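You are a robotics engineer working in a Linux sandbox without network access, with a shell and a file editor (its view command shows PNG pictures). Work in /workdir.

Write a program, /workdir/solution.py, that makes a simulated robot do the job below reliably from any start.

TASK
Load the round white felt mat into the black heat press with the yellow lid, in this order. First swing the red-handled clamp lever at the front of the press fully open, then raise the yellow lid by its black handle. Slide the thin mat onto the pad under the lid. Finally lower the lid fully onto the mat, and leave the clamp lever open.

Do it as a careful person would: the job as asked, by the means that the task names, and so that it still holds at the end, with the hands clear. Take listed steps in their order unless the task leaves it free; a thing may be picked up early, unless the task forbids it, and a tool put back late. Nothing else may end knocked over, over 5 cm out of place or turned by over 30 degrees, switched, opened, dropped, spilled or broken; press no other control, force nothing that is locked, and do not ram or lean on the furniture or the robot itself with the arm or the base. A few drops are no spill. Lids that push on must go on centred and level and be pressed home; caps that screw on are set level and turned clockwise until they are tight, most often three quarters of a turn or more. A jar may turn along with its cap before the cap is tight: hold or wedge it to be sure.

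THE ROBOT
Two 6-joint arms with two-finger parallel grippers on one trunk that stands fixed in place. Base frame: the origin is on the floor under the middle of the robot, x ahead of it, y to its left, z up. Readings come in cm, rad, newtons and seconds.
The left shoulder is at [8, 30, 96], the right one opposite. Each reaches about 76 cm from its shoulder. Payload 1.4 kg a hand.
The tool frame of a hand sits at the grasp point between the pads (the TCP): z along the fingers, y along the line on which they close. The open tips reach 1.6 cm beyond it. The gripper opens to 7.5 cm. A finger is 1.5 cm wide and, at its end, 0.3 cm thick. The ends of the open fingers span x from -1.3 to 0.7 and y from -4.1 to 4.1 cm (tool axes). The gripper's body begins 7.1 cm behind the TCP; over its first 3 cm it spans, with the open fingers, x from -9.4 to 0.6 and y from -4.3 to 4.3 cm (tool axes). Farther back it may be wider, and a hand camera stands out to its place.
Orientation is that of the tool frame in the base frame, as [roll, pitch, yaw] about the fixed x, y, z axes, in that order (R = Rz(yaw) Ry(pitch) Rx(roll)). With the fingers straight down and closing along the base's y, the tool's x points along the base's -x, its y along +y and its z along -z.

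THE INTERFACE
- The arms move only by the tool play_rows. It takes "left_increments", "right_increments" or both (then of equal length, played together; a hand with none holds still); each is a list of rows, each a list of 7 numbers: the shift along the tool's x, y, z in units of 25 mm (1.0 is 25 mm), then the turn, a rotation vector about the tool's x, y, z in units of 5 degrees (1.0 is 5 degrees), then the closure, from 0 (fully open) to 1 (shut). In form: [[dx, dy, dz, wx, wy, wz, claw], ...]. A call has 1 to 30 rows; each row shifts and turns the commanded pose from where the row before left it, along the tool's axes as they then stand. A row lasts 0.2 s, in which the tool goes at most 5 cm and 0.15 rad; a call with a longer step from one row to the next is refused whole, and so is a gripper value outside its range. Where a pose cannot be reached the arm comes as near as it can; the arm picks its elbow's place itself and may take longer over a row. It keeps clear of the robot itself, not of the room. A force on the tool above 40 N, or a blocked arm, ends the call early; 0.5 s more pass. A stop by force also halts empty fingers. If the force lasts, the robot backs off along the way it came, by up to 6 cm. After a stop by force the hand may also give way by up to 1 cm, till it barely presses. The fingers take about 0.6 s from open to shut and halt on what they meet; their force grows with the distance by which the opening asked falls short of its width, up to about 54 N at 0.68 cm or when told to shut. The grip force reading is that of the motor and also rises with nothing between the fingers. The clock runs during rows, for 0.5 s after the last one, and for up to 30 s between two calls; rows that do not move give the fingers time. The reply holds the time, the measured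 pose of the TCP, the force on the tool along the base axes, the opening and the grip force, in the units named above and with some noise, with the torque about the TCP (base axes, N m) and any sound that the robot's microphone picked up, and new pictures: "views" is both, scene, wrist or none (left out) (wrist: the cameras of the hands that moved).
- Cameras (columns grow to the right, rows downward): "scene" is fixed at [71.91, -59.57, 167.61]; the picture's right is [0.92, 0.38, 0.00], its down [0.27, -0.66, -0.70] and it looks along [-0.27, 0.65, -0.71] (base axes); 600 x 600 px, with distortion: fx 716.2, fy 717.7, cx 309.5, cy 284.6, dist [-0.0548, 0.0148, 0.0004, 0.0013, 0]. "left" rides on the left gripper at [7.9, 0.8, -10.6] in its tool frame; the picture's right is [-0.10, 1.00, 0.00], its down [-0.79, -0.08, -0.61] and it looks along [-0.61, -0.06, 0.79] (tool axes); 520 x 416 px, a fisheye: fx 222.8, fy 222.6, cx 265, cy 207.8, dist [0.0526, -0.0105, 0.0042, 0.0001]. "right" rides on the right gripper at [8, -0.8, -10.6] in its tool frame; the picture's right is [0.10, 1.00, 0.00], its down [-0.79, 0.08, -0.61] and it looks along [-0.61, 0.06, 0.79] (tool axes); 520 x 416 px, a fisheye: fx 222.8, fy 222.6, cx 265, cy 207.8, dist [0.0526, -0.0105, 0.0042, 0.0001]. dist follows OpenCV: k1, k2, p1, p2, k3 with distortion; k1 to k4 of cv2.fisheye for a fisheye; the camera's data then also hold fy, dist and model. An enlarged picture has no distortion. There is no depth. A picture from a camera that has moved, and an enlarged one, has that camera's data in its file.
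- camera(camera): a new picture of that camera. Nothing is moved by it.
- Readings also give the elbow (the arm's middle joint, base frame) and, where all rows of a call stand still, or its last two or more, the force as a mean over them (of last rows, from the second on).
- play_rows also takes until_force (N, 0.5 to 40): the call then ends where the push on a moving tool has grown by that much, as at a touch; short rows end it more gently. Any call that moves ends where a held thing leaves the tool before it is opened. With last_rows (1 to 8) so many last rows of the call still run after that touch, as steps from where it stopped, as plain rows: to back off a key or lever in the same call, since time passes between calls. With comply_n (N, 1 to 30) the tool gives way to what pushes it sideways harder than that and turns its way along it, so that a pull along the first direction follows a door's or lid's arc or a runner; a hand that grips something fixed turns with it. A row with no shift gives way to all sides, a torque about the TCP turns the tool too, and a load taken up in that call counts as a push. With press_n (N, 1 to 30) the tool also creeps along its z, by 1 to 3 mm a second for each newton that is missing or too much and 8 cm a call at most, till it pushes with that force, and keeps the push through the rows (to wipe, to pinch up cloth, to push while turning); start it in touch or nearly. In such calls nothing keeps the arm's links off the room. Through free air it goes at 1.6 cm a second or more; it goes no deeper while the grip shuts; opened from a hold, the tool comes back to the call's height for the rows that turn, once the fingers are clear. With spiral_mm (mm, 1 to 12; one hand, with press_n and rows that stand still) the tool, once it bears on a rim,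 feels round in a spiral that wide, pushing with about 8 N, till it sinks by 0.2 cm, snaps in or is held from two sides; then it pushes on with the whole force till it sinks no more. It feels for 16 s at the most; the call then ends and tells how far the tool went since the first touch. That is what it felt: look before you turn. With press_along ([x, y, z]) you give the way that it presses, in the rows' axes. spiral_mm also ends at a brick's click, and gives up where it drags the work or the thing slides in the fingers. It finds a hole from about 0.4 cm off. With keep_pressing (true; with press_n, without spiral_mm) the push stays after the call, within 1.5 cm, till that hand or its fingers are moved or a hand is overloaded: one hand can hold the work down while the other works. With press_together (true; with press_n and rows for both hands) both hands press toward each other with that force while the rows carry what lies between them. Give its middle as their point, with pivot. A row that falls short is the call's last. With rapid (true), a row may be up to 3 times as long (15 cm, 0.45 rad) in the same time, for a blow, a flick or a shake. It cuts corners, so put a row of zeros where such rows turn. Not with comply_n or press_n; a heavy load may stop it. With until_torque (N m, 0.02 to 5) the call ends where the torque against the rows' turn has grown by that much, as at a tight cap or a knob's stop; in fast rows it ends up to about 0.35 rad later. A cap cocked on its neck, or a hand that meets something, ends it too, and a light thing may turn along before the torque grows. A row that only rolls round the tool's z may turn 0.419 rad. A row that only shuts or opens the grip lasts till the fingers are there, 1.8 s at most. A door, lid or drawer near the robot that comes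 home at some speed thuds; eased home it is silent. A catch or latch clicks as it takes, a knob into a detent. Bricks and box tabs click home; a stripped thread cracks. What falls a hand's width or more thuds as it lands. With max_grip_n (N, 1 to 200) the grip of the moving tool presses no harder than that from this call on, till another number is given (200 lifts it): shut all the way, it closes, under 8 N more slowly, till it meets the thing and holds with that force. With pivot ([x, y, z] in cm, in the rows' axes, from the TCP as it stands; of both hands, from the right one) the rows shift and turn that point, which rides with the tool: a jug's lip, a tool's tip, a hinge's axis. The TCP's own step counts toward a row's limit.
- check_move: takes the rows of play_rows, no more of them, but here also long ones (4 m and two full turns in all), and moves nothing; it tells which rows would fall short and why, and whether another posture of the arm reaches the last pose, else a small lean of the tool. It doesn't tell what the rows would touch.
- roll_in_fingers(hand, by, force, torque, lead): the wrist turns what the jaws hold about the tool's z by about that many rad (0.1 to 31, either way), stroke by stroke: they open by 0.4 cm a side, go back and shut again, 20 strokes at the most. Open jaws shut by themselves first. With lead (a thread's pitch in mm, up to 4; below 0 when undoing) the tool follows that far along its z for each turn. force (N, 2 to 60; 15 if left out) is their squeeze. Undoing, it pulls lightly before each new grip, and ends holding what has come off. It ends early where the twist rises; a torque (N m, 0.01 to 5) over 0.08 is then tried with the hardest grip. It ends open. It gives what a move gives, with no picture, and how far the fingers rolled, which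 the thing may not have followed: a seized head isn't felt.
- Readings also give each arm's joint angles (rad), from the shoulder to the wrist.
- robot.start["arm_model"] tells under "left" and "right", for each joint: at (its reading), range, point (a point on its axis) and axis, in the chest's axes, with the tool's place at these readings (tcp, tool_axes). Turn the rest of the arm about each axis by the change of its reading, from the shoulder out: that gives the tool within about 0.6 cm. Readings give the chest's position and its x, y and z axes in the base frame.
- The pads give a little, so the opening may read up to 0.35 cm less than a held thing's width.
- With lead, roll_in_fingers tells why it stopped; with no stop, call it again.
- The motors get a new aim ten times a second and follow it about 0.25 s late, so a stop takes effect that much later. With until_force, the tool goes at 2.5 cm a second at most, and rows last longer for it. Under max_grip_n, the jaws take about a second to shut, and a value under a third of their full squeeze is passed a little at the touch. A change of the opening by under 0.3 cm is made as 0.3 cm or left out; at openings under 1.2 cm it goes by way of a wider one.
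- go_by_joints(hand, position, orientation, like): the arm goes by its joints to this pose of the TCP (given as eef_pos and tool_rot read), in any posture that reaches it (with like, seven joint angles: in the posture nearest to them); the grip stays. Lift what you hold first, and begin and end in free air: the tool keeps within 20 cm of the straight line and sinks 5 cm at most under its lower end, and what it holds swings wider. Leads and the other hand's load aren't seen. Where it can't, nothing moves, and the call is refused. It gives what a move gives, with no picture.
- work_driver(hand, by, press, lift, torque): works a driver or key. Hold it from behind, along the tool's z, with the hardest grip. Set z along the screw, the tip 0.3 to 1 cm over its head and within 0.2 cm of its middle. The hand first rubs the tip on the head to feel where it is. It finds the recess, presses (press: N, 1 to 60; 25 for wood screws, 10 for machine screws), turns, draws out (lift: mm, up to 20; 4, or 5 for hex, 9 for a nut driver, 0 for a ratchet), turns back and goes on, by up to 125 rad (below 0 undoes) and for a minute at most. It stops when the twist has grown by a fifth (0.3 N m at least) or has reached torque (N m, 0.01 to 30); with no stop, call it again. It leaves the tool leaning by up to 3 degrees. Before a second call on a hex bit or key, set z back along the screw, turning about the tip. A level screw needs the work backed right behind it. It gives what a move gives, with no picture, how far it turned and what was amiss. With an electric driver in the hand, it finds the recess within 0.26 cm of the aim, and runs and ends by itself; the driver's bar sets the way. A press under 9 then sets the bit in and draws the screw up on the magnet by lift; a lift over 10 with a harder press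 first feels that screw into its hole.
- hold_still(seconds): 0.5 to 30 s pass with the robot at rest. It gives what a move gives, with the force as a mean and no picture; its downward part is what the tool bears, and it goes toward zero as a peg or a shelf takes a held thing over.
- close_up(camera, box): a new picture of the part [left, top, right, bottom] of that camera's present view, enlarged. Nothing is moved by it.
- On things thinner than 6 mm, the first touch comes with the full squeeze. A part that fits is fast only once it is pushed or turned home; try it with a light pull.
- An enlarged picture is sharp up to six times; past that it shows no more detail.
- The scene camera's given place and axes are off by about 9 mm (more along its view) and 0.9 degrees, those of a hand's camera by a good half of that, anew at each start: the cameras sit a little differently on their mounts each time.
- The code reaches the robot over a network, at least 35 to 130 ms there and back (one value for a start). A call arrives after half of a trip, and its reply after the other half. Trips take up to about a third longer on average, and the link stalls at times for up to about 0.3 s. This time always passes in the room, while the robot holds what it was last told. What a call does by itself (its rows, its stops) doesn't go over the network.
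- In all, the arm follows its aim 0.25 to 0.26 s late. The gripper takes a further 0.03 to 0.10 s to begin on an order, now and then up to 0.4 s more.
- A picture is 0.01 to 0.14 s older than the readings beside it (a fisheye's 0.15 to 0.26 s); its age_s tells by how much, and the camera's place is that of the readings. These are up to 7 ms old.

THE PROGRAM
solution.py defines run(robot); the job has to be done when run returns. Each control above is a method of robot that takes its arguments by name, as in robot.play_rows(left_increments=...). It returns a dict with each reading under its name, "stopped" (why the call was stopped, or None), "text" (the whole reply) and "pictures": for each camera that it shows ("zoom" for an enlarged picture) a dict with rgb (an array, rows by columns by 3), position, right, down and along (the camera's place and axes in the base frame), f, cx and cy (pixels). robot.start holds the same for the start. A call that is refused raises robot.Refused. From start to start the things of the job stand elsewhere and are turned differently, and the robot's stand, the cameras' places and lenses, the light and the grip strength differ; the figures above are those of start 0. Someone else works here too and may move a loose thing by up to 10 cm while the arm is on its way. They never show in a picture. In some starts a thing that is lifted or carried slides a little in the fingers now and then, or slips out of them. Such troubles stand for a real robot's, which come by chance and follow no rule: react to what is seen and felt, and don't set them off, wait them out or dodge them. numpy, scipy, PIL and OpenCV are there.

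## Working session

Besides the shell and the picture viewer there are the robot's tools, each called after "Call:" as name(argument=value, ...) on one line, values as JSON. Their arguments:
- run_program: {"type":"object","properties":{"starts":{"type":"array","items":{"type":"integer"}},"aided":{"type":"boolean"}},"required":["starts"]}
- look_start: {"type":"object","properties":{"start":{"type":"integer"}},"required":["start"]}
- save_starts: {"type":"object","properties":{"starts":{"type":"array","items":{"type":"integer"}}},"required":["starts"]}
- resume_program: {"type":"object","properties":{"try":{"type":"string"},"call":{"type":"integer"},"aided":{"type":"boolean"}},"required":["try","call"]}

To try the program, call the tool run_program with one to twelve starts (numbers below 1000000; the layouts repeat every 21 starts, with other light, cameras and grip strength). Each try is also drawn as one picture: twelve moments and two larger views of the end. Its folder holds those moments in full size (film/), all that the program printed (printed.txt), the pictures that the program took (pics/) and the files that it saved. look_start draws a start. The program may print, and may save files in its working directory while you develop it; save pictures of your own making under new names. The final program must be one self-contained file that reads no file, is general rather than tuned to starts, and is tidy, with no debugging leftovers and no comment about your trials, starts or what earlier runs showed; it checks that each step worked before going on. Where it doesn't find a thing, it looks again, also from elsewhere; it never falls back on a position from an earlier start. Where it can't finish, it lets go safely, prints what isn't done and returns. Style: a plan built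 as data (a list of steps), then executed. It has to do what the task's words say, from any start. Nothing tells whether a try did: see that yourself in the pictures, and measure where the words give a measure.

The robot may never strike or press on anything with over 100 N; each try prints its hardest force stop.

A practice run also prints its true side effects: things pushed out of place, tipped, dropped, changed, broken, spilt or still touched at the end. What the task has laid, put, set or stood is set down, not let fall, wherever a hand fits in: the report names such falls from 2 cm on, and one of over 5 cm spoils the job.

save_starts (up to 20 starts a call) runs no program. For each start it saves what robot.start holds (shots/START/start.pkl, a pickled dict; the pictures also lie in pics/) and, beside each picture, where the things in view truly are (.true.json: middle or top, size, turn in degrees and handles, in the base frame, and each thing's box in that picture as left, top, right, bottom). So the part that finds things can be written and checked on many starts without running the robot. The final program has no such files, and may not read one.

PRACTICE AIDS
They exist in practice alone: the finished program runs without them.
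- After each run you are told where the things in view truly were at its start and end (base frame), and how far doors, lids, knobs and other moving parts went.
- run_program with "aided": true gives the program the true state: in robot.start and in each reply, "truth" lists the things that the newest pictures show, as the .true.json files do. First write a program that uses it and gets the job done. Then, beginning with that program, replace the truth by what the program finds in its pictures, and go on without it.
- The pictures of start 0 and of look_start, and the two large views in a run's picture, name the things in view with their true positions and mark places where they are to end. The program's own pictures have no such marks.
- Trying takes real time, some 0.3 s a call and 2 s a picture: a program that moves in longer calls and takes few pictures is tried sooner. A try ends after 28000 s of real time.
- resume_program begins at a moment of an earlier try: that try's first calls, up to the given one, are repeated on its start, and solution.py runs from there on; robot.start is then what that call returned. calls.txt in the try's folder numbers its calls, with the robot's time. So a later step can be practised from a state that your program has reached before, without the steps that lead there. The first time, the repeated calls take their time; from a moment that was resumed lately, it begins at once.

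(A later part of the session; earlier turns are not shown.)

```bash
cd /workdir; ls; wc -l src/*.py; cat build.sh; cat src/p1.py src/p3.py
```

```text
__pycache__
build.sh
dev
m.png
m0.png
m1.png
pics
runs
shots
solution.py
src
start0
summ.py
  172 src/p1.py
  271 src/p2.py
  233 src/p3.py
  161 src/p4.py
  471 src/p5.py
   60 src/p6.py
 1368 total
#!/bin/bash
# build.sh [extra dev files...]: no arguments builds the final program
cd /workdir; cat src/p[1-6].py "$@" > solution.py; python3 -m py_compile solution.py && wc -l solution.py
"""Load the round felt mat into the heat press.

The job is the list PLAN at the end of this file; every step acts and is then checked.

Lengths are in cm, angles in degrees unless said otherwise.  All planning is done in the press
frame: its origin lies on the table under the middle of the pad, x points to the back of the
press, y to the left of someone who faces it, z up.  A pose is a pair (position, rotation matrix).
"""
import contextlib
import copy
import itertools
from collections import Counter, namedtuple

import cv2
import numpy as np
from scipy.ndimage import gaussian_filter1d, map_coordinates
from scipy.spatial.transform import Rotation

X, Y, Z = np.eye(3)


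class Trouble(Exception):
    """A step cannot go on as it was meant to."""


# ---------------------------------------------------------------- geometry

def length(v):
    return np.linalg.norm(v, axis=-1)


def unit(v):
    return np.asarray(v, float) / (length(v)[..., None] + 1e-12)


def rotation(vector):
    return Rotation.from_rotvec(vector).as_matrix()


def rotation_vector(matrix):
    return Rotation.from_matrix(matrix).as_rotvec()


def about(axis, degrees):
    return rotation(np.multiply.outer(np.radians(degrees), axis))


def orthonormal(matrix):
    u, _, v = np.linalg.svd(matrix)
    return u @ v


def heading(azimuth, pitch, roll):
    """Tool rotation with the fingers along an azimuth and pitched down; at no roll the camera is below."""
    return about(Z, azimuth) @ about(Y, 90 + pitch) @ about(Z, roll)


def swung(pose, pivot, degrees):
    """The pose carried round an axis along y through the pivot."""
    turn = about(Y, degrees)
    return pivot + turn @ (pose[0] - pivot), turn @ pose[1]


def shifted(pose, shift):
    return pose[0] + shift, pose[1]


def backed(pose, distance):
    return shifted(pose, -distance * pose[1][:, 2])


def placing(point, turn, place):
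    """The pose with this rotation that puts a point of the tool frame at a place."""
    return place - turn @ point, turn


def glide(start, goal, count, point=np.zeros(3)):
    """Poses from one to the other, with a point of the tool frame going straight."""
    first, last = (pose[0] + pose[1] @ point for pose in (start, goal))
    spin = rotation_vector(goal[1] @ start[1].T)
    return [placing(point, rotation(spin * part) @ start[1], first + (last - first) * part)
            for part in np.linspace(0, 1, count + 1)[1:]]


def grid(*axes):
    return np.array(list(itertools.product(*axes)), float)


def circle(radius, count):
    angles = np.linspace(0, 2 * np.pi, count, endpoint=False)
    return radius * np.column_stack([np.cos(angles), np.sin(angles), np.zeros(count)])


class Box:
    """A box with rounded edges, turned about an axis along y."""

    def __init__(self, name, low, high, radius=0.0, colour=None, group=None, pivot=(0, 0, 0), turn=0.0):
        low, high = np.array(low, float), np.array(high, float)
        self.name, self.radius, self.colour, self.group = name, radius, colour, group
        self.centre, self.axes = swung(((low + high) / 2, np.eye(3)), np.array(pivot, float), turn)
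        self.half = np.maximum((high - low) / 2 - radius, 0)

    def distance(self, points):
        over = np.abs((points - self.centre) @ self.axes) - self.half
        return length(np.maximum(over, 0)) + np.minimum(over.max(-1), 0) - self.radius

    def depth(self, eye, rays):
        """How far each ray goes till it meets the box."""
        start, way = (eye - self.centre) @ self.axes, rays @ self.axes + 1e-9
        walls = np.sign(way) * (self.half + self.radius)
        near, far = ((-walls - start) / way).max(1), ((walls - start) / way).min(1)
        depth = np.where((near < far) & (near > 0), near, np.inf)
        hit = np.flatnonzero(np.isfinite(depth))
        if self.radius > 0.2:
            along = near[hit, None] + (far - near)[hit, None] * np.linspace(0, 1, 24) ** 2
            inside = self.distance(eye + along[..., None] * rays[hit, None]) < 0.01
            depth[hit] = np.where(inside, along, np.inf).min(1)
        return depth

    def rims(self, eye):
        """Points that may lie on the outline as seen from the eye, with tangents and outward normals."""
        points, tangents = [], []
        for axis in np.flatnonzero(self.half > 0.1):
            half = np.roll(self.half, -axis)
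            count = max(1, int(2 * half[0]))
            along = ((2 * np.arange(count) + 1) / count - 1) * half[0]
            points.append(np.roll(grid(along, {-half[1], half[1]}, {-half[2], half[2]}), axis, axis=1))
            tangents.append(np.tile(self.axes[:, axis], (len(points[-1]), 1)))
        points, tangents = np.vstack(points * 2) @ self.axes.T + self.centre, np.vstack(tangents * 2)
        normals = unit(np.cross(points - eye, tangents)) * np.repeat([1, -1], len(points) // 2)[:, None]
        return points + self.radius * normals, tangents, normals


# ---------------------------------------------------------------- the press and the mat

HINGE = np.array([14.0, 0.0, 12.0])
LEVER_PIVOT = np.array([-12.8, 0.0, 7.0])
LEVER_LEAN = 11.6                               # of the shut lever, from upright
LEVER_TRAVEL = 65.0
LID_TRAVEL = 65.0
PAD_TOP, PAD_HALF = 7.2, 10.5
BASE_TOP, BASE_HALF = 6.0, 12.5
HANDLE_X, HANDLE_HALF = -8.0, 7.0               # the two uprights of the lid's handle
MAT_RADIUS, MAT_THICKNESS = 8.7, 0.3
TABLE_THICKNESS = 3.0


def press_parts(lid, lever):
    on_lid = dict(group="lid", pivot=HINGE, turn=lid)
    on_lever = dict(group="lever", pivot=LEVER_PIVOT, turn=-LEVER_LEAN - lever)
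    return [
        Box("base", [-14, -BASE_HALF, 0.2], [20, BASE_HALF, BASE_TOP], 0.5, "dark"),
        Box("controls", [-16.3, -10.5, 2], [-13, -3, 5]),
        Box("hinge", [14.5, -5.95, 5], [19.5, 5.95, 15.8], 0.3, "dark"),
        Box("pad", [-PAD_HALF, -PAD_HALF, BASE_TOP], [PAD_HALF, PAD_HALF, PAD_TOP], 0.1, "red"),
        Box("plate", [-10.5, -10.5, 7.5], [10.5, 10.5, 8.3], 0.1, "dark", **on_lid),
        Box("lid", [-10.93, -10.93, 8.22], [10.93, 10.93, 11.2], 0.95, "yellow", **on_lid),
        Box("label", [-4.25, -4, 11.2], [-0.75, 4, 11.25], 0.0, "pale", **on_lid),
        Box("beam", [1.6, -2.4, 10.5], [14.7, 2.4, 12.65], 0.15, "dark", **on_lid),
        Box("tongue", [-14.7, -1.3, 8.6], [-10, 1.3, 10.8], 0.1, **on_lid),
        Box("handle", [-8.98, -7.98, 16.22], [-7.02, 7.98, 18.18], 0.98, "dark", **on_lid),
        Box("handle", [-8.95, 6.05, 10], [-7.05, 7.95, 18.15], 0.95, "dark", **on_lid),
        Box("handle", [-8.95, -7.95, 10], [-7.05, -6.05, 18.15], 0.95, "dark", **on_lid),
        Box("bail", LEVER_PIVOT + [-0.5, -2.2, 0], LEVER_PIVOT + [0.5, 2.2, 5], 0.3, **on_lever),
        Box("lever", LEVER_PIVOT + [-0.5, -0.5, 0], LEVER_PIVOT + [0.5, 0.5, 9], 0.5, **on_lever),
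        Box("lever", LEVER_PIVOT + [-0.95, -0.95, 8.2], LEVER_PIVOT + [0.95, 0.95, 14.15], 0.75, "red", **on_lever),
    ]


def lever_point(lever, radius):
    return swung((LEVER_PIVOT + radius * Z, np.eye(3)), LEVER_PIVOT, -LEVER_LEAN - lever)[0]


# ---------------------------------------------------------------- the arms

FULL_GAP = 7.5
STIFFNESS = np.array([80.0, 80.0, 80.0, 17.0, 17.0, 14.0])          # of the joints, in N m / rad
REST = np.array([0.0, -0.65, 2.2, 1.0, np.pi / 2, 0.0])             # joint angles of a folded arm
JOINT_MARGIN = 0.06                                                 # rad kept from the ends of their ranges
CHASSIS = (Box("chassis", [-8, -42.5, 80], [16, 42.5, 86]), Box("chassis", [-7, -7, 0], [7, 7, 81], 7),
           Box("chassis", [1.5, -34.5, 82], [10.5, -25.5, 101], 4.5), Box("chassis", [1.5, 25.5, 82], [10.5, 34.5, 101], 4.5))

# Balls (x, y, z, radius) in the tool frame that fill a finger, y from its inner face, and the rest of the hand.
FINGER = np.array([[x, radius, z, radius] for z, radius, xs in (
    (1.3, 0.2, (0.45, -0.6)), (0.0, 0.25, (0.45, -1.4)), (-1.5, 0.3, (0.45, -2.3)), (-3.2, 0.6, (0.3, -3.2)),
    (-5.2, 1.0, (0.0, -2.4, -4.7)), (-6.6, 1.0, (0.0, -4.3, -8.4))) for x in xs])
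HAND = np.array([[x, y, -8.6, 1.6] for x in (-7.9, -4.4, -0.9) for y in (-2.8, 0, 2.8)]
                + [[-4.35, 0, z, 3.1] for z in (-11.5, -14.5, -17.0)]
                + [[1, 0, -13.3, 0.9], [3, 0, -12.7, 0.9], [5.3, 0, -12.0, 0.9], [8.4, 0, -11.0, 2.0]])
FINGERS = 2 * len(FINGER)


class Chain:
    """The kinematics of one arm in the base frame, for many postures at once."""

    def __init__(self, start, side):
        model, chest, axes = start["arm_model"][side], start["chest position"], np.array(start["chest axes"])
        self.used = np.flatnonzero(length(np.array(model["axis"])) > 0.5)
        self.at, self.ranges = np.array(model["at"])[self.used], np.array(model["range"])[self.used]
        self.points = np.array(model["point"])[self.used] @ axes + chest
        self.axes = unit(np.array(model["axis"])[self.used] @ axes)
        self.tool = np.array(model["tcp"]) @ axes + chest, orthonormal((np.array(model["tool_axes"]) @ axes).T)
        centre = self.points[5] + self.axes[5] * ((self.points[4] - self.points[5]) @ self.axes[5])
        self.wrist = (centre - self.tool[0]) @ self.tool[1]
        self.links = length(np.diff(np.vstack([self.points[1:4], centre]), axis=0))
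        self.signs = np.sign([self.axes[0, 2], 1, 1, 1, -self.axes[4] @ self.tool[1][:, 0]])
        self.zero = self.at[:5] - self.signs * self.angles(self.tool[0][None], self.tool[1][None])[0]

    def forward(self, joints):
        """Tool positions and rotations, and the points and axes of the joints."""
        turn, shift, points, axes = np.tile(np.eye(3), (len(joints), 1, 1)), np.zeros((len(joints), 3)), [], []
        for point, axis, angle in zip(self.points, self.axes, (joints - self.at).T):
            points.append(turn @ point + shift)
            axes.append(turn @ axis)
            turn = turn @ rotation(np.outer(angle, axis))
            shift = points[-1] - turn @ point
        return turn @ self.tool[0] + shift, turn @ self.tool[1], np.stack(points, 1), np.stack(axes, 1)

    def angles(self, positions, turns):
        """The swing, the three angles in the arm's plane and the wrist's bend out of it."""
        upper, fore, last = self.links
        wrist, fingers = positions + turns @ self.wrist - self.points[0], turns[:, :, 2]
        ahead = unit(wrist * [1, 1, 0])
        dip = np.arctan2((fingers * ahead).sum(1), fingers[:, 2]) % (2 * np.pi)
        shoulder = self.points[1] - self.points[0]
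        out = length(wrist[:, :2]) - length(shoulder[:2]) - last * np.sin(dip)
        up = wrist[:, 2] - shoulder[2] - last * np.cos(dip)
        elbow = np.arccos(np.clip((out ** 2 + up ** 2 - upper ** 2 - fore ** 2) / (2 * upper * fore), -1, 1))
        lean = np.arctan2(out, up) - np.arctan2(fore * np.sin(elbow), upper + fore * np.cos(elbow))
        return np.column_stack([np.arctan2(ahead[:, 1], ahead[:, 0]), lean, elbow, dip - lean - elbow,
                                np.arcsin(np.clip((fingers * np.cross(Z, ahead)).sum(1), -1, 1))])

    def inverse(self, positions, turns):
        """Joint angles for the poses, and how far (rad) each is from the limits; below 0 it is out of reach."""
        joints = np.column_stack([self.zero + self.signs * self.angles(positions, turns), np.zeros(len(positions))])
        _, reached, _, axes = self.forward(joints)
        joints[:, 5] = (rotation_vector(turns @ reached.transpose(0, 2, 1)) * axes[:, 5]).sum(1)
        missed = length(self.forward(joints)[0] - positions) > 0.4
        return joints, np.where(missed, -1, self.slack(joints))

    def slack(self, joints):
        """How far the joints are from their ends, from a stretched elbow and from a folded wrist."""
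        low = np.maximum(self.ranges[:, 0], [-9, -9, self.zero[2] + 0.2, -9, self.zero[4] - 1.33, -9])
        high = np.minimum(self.ranges[:, 1], [9, 9, 9, 9, self.zero[4] + 1.33, 9])
        return np.minimum(joints - low, high - joints).min(-1)

    def loaded(self, joints, forces, torques):
        """The joint aims at which the soft arm stands in these postures while it exerts forces and torques."""
        positions, _, points, axes = self.forward(joints)
        moments = np.cross((positions[:, None] - points) / 100, forces[..., None, :]) + torques[..., None, :]
        return joints + (axes * moments).sum(-1) / STIFFNESS

    def balls(self, joints, gap, twist):
        """Centres and radii of balls that fill the fingers, the hand and the arm."""
        positions, turns, points, _ = self.forward(joints)
        finger = FINGER + [0, gap / 2, 0, 0]
        hand = np.vstack([finger, finger * [1, -1, 1, 1], HAND])
        wrist = positions + turns @ self.wrist
        links = [wrist + 4.7 * unit(points[:, 4] - wrist), (points[:, 3] + points[:, 4]) / 2]
        links += [points[:, 3] + (points[:, 2] - points[:, 3]) * part for part in np.linspace(0, 1, 6)]
        links += [(points[:, 1] + 2 * points[:, 2]) / 3]
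        centres = np.concatenate([positions[:, None] + hand[:, :3] @ (turns @ twist).transpose(0, 2, 1),
                                  np.stack(links, 1)], 1)
        return centres, np.append(hand[:, 3], np.full(len(links), 3.7))


def stacked(poses):
    return np.array([pose[0] for pose in poses]), np.array([pose[1] for pose in poses])


class Arm:
    """One arm with its camera.  Poses are true ones in the press frame; `aim` and `read` are the robot's own.

    The readings are off by a shift and by a twist of the tool.  Each look at the press measures both:
    `origin` is where the readings put the press.
    """

    def __init__(self, robot, side):
        self.robot, self.side, self.chain = robot, side, Chain(robot.start, side)
        self.take(robot.start)
        self.aim, self.asked_gap = self.read, FULL_GAP
        self.origin, self.axes, self.twist = np.zeros(3), np.eye(3), np.eye(3)
        self.mount, self.mount_fit = None, -1.0
        self.calibrate(View(robot.start["pictures"][side]))
        self.halt(robot.start)

    def take(self, reply):
        side = self.side
        self.read = np.array(reply[side + "_eef_pos"]), Rotation.from_euler("xyz", reply[side + "_tool_rot"]).as_matrix()
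        self.joints = np.array(reply[side + "_joint angles"])[self.chain.used]
        self.gap = reply[side + "_finger_gap"]

    def halt(self, reply):
        """Make the pose in this reply the robot's aim, so that later rows start from a known place."""
        self.take(reply)
        self.aim = self.read
        position, orientation, like = (reply[f"{self.side}_{key}"] for key in ("eef_pos", "tool_rot", "joint angles"))
        with contextlib.suppress(self.robot.Refused):
            self.take(self.robot.go_by_joints(hand=self.side, position=position, orientation=orientation, like=like))

    @property
    def pose(self):
        return (self.read[0] - self.origin) @ self.axes, self.axes.T @ self.read[1] @ self.twist

    @property
    def folded(self):
        return np.abs(self.joints - REST).max() < 0.2

    def to_base(self, pose):
        return self.origin + pose[0] @ self.axes.T, self.axes @ pose[1] @ self.twist.T

    def solve(self, poses):
        return self.chain.inverse(*self.to_base(stacked(poses)))

    def balls(self, joints, gap):
        """The arm's balls in the press frame and in the base frame, and their radii."""
        centres, radii = self.chain.balls(joints, gap, self.twist)
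        return (centres - self.origin) @ self.axes, centres, radii

    # -- the camera

    def calibrate(self, view):
        mount, fit = fit_mount(view.within(*self.read), self.gap)
        if fit > self.mount_fit:
            self.mount, self.mount_fit = (mount.eye, mount.axes), fit

    def view(self):
        """A new picture of the hand's camera, placed in the press frame by the readings."""
        reply = self.robot.camera(camera=self.side)
        view = View(reply["pictures"][self.side])
        if self.gap > FULL_GAP - 0.1:
            self.calibrate(view)
        return self.mounted(view)

    def mounted(self, view):
        view, (position, turn) = view.placed(*self.mount), self.pose
        finger = np.vstack([corners for corners, _ in FINGER_OUTLINES]) + self.gap / 2 * Y
        for outline in (finger, finger * [1, -1, 1], HAND_OUTLINE):
            view.hide(outline)
        return view.placed(position + turn @ view.eye, turn @ view.axes)

    def relocate(self, view):
        """Learn the errors of the readings from a view that has been fitted to the press."""
        turn = view.axes @ self.mount[1].T
        self.origin = self.read[0] - self.axes @ (view.eye - turn @ self.mount[0])
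        self.twist = self.read[1].T @ self.axes @ turn

    # -- moving

    def play(self, aims, gap=None, step=3.0, **options):
        """Send the aim through poses in the base frame; False if the robot stopped on the way."""
        self.asked_gap = self.asked_gap if gap is None else gap
        closure = float(np.clip(1 - self.asked_gap / FULL_GAP, 0, 1))
        rows, (position, turn) = [], self.aim
        for goal in aims:
            way, spin = goal[0] - position, rotation_vector(turn.T @ goal[1])
            count = max(1, int(np.ceil(max(length(way) / step, length(spin) / min(0.12, step / 20)))))
            for _ in range(count):
                rows.append([*map(float, np.append(way @ turn / 2.5, np.degrees(spin) / 5) / count), closure])
                position, turn = position + way / count, turn @ rotation(spin / count)
        self.aim = position, turn
        for first in range(0, len(rows), 30):
            reply = self.robot.play_rows(**{self.side + "_increments": rows[first:first + 30]}, **options)
            if reply["stopped"] or "out of reach" in reply["text"]:
                self.halt(reply)
                return False
            self.take(reply)
        return True

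    def play_joints(self, joints, **options):
        return self.play(list(zip(*self.chain.forward(joints)[:2])), **options)

    def fingers(self, gap, force=200):
        self.play([self.aim], gap, max_grip_n=force)

    def relax(self):
        """Bring the aim back to where the hand is, so that it stops pushing."""
        self.play([self.read])

    def move(self, *poses, step=1.5, gap=None):
        """Go through nearby poses in straight lines, keeping the present allowance for the arm's sag."""
        sag = np.clip(self.aim[0] - self.read[0], [-0.7, -0.7, 0.0], 0.7)
        if not self.play([shifted(self.to_base(pose), sag) for pose in poses], gap, step):
            raise Trouble(f"the {self.side} arm met something")

    def settle(self, pose, rounds=4, within=0.15):
        goal = self.to_base(pose)
        for _ in range(rounds):
            way, spin = goal[0] - self.read[0], rotation_vector(goal[1] @ self.read[1].T)
            if length(way) < within and length(spin) < within / 7:
                break
            if length(way) > 3 or length(goal[0] - self.aim[0]) > 3:
                raise Trouble(f"the {self.side} hand did not get to its place")
            if not self.play([(self.aim[0] + way, rotation(spin) @ self.aim[1])]):
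                raise Trouble(f"the {self.side} arm met something")

    def go(self, *poses, **options):
        self.move(*poses, **options)
        self.settle(poses[-1])

    def pushing(self, poses, forces, torques=np.zeros(3)):
        """Joint aims for passing through the poses while the hand exerts these forces (N) and torques (N m)."""
        aims = self.chain.loaded(self.solve(poses)[0], np.asarray(forces) @ self.axes.T, torques @ self.axes.T)
        return np.clip(aims, *(self.chain.ranges + [0.01, -0.01]).T)
```

```bash
cd /workdir; cat src/p4.py
```

```text
# ---------------------------------------------------------------- looking and getting about

JOINT_REACH = np.array([45.0, 40.0, 30.0, 20.0, 15.0, 8.0])         # about how far each joint swings the hand, cm / rad
TRAVEL_ROOM, TRAVEL_SLACK = 3.5, 0.25                               # cm from things and rad from the joints' limits
LOOKOUTS = [(np.array(place, float), heading(azimuth, pitch, 0)) for place, azimuth, pitch in (
    ((-28, 4, 30), -10, 45), ((-24, 20, 26), -25, 50), ((-26, -12, 30), 10, 45), ((-18, 32, 24), -40, 55))]
TABLE = Box("table", [-100, -100, -10], [100, 100, 0])
# The table beside and behind the press is left to the other things that stand there.
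KEEP_OUT = [Box("others", [8, 16.5, -10], [80, 44, 40], 8), Box("others", [8, -44, -10], [80, -16.5, 40], 8),
            Box("others", [-12, 40, -10], [80, 80, 3.5]), Box("others", [-12, -80, -10], [80, -40, 3.5])]


def apart(posture, other):
    return length((posture - other) * JOINT_REACH)


def between(start, goal):
    return np.linspace(start, goal, int(apart(start, goal) / 2.5) + 2)[1:]


class Cell:
    """The robot at the press: what is known of both, and safe ways from one pose to another."""

    def __init__(self, robot):
        self.robot, self.arms = robot, [Arm(robot, side) for side in ("right", "left")]
        self.frame = None
        self.lid = self.lever = 0.0
        self.chance = np.random.default_rng(0)

    def scene(self):
        return View(self.robot.camera(camera="scene")["pictures"]["scene"])

    def sight(self, view, swing, measure):
        """Fit a view to the press; None if it does not fit.  With `measure` the lid and the lever are fitted too."""
        play = 4 if measure else 0.3
        seen, loose = (fit_press(view, self.lid, self.lever, swing, play, doubt) for doubt in (0.4, 2.0))
        seen = loose if loose.fit > seen.fit + 0.04 else seen
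        if measure and seen.lid_fit < 0.5:
            others = [fit_press(view, lid, self.lever, swing, play) for lid in np.linspace(0, LID_TRAVEL, 9)]
            seen = max([seen] + [other for other in others if other.lid_fit > 0.55], key=lambda other: other.fit)
        if measure and self.lever > 0 and seen.lever_fit < 0.3:
            others = [fit_press(seen.view, seen.lid, lever, 0, play, 0.4) for lever in np.linspace(0, LEVER_TRAVEL, 9)]
            seen = max([seen] + [other for other in others if other.lever_fit > 0.5], key=lambda other: other.lever_fit)
        return seen if seen.fit > 0.47 and length(seen.view.eye - view.eye) < 6 else None

    def survey(self, measure=False):
        return self.sight(self.scene().within(*self.frame), 2, measure)

    def look(self, arm, measure=False):
        seen = self.sight(arm.view(), 9, measure)
        if seen and not measure:
            arm.relocate(seen.view)
        return seen

    def sightings(self, measure=False):
        """Fitted views of the press, first from where the cameras are and then from other places."""
        looks = [lambda: self.look(self.arm, measure), lambda: self.survey(measure)]
        for pose in [None] + LOOKOUTS:
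            if pose is not None:
                if self.rate(self.arm, [pose], self.arm.gap) < 1:
                    continue
                self.travel(self.arm, pose)
            yield from filter(None, (look() for look in (looks[::-1] if measure else looks)))

    def room(self, arm, joints, gap, touch=(), table=TABLE, parts=None):
        """The clearance of each posture.  The fingers may touch the parts named in `touch`."""
        centres, in_base, radii = arm.balls(joints, gap)
        rooms = [(box.distance(in_base) - radii).min(1) for box in CHASSIS]
        for box in (parts or press_parts(self.lid, self.lever)) + KEEP_OUT + [table]:
            first = FINGERS if box.name in touch else 0
            rooms.append((box.distance(centres[:, first:]) - radii[first:]).min(1))
        for other in self.arms:
            if other is not arm:
                _, theirs, sizes = other.balls(REST[None], FULL_GAP)
                rooms.append((length(in_base[:, :, None] - theirs[0, FINGERS - 1:]) - radii[:, None]
                              - sizes[FINGERS - 1:]).min((1, 2)))
        return np.min(rooms, 0)

    def rate(self, arm, poses, gap, **options):
        """How well the arm can pass through the poses, by clearance and joint limits; below 0 it cannot."""
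        joints, slack = arm.solve(poses)
        if slack.min() < JOINT_MARGIN:
            return -10.0
        return min(self.room(arm, joints, gap, **options).min() - 0.3, 10 * slack.min(), 3)

    def choose(self, ways, gap, **options):
        """The arm and the list of poses, out of the given ones, that leave the most room; earlier ones are preferred."""
        rated = [(self.rate(arm, poses, gap, **options), arm, poses) for arm in self.arms for poses in ways]
        rated = [(min(rate, 2) - 0.5 * (arm is not self.arm), arm, poses) for rate, arm, poses in rated if rate > 0]
        if not rated:
            raise Trouble("no hand can get there")
        return max(rated, key=lambda entry: entry[0])[1:]

    def route(self, arm, goal, gap):
        """Postures that lead to the goal clear of everything, found by growing a tree from either end.

        Near the ends the clearance and the distance from the joints' limits may be as small as they are there.
        """
        ends = np.array([arm.joints, goal])
        end_room, end_slack = self.room(arm, ends, gap), arm.chain.slack(ends)

        def free_part(start, aim):
            path = between(start, aim)
            away = apart(path[:, None], ends)
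            free = self.room(arm, path, gap) > np.minimum((end_room - 0.4 + 0.1 * away).min(1), TRAVEL_ROOM)
            free &= arm.chain.slack(path) > np.minimum((end_slack - 0.03 + 0.003 * away).min(1), TRAVEL_SLACK)
            return path[:np.append(free, False).argmin()], free.all()

        def grow(tree, aim, steps=None):
            branch = min(tree, key=lambda branch: apart(branch[-1], aim))
            part, arrived = free_part(branch[-1], aim)
            tree.append(branch + list(part[:steps]))
            return arrived

        def shortened(path):
            corners, done = [path[0]], 0
            while done < len(path) - 1:
                done = next((i for i in range(len(path) - 1, done + 1, -3) if free_part(path[done], path[i])[1]), done + 1)
                corners.append(path[done])
            return [corners[0], *np.vstack([between(a, b) for a, b in zip(corners, corners[1:])])]

        trees = [[[end]] for end in ends]
        for ours, theirs in [trees, trees[::-1]] * 300:
            if grow(theirs, ours[-1][-1]):
                path = trees[0][-1] + trees[1][-1][-2::-1]
                return np.array(shortened(shortened(path[::-1])[::-1])[1:])
            aim = ends[0] + (goal - ends[0]) * self.chance.random() + self.chance.normal(0, 0.4, 6)
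            grow(theirs, np.clip(aim, *(arm.chain.ranges + [TRAVEL_SLACK, -TRAVEL_SLACK]).T), 6)
        raise Trouble(f"the {arm.side} arm finds no free way")

    def swing(self, arm, joints, gap=None):
        gap = arm.asked_gap if gap is None else gap
        if not arm.play_joints(self.route(arm, joints, max(gap, arm.gap)), gap=gap, step=4.0):
            raise Trouble(f"the {arm.side} arm was stopped on its way")

    def park(self, arm):
        if not arm.folded:
            self.swing(arm, REST, FULL_GAP)

    def travel(self, arm, pose, gap=None):
        """Take the hand to a pose in free air, with the other arm out of the way."""
        if arm is not self.arm:
            self.park(self.arm)
            self.arm = arm
        joints, slack = arm.solve([pose])
        if slack[0] < 0:
            raise Trouble(f"the {arm.side} arm cannot reach its place")
        self.swing(arm, joints[0], gap)

    def approach(self, arm, pose, gap):
        """Travel to a pose and put the hand there exactly, by a look at the press; returns what it saw."""
        self.travel(arm, pose, gap)
        for _ in range(2):
            seen = self.look(arm)
            close = length(arm.pose[0] - pose[0]) < 1.5
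            arm.go(pose)
            if seen and close:
                break
        return seen.view if seen else arm.view()
```

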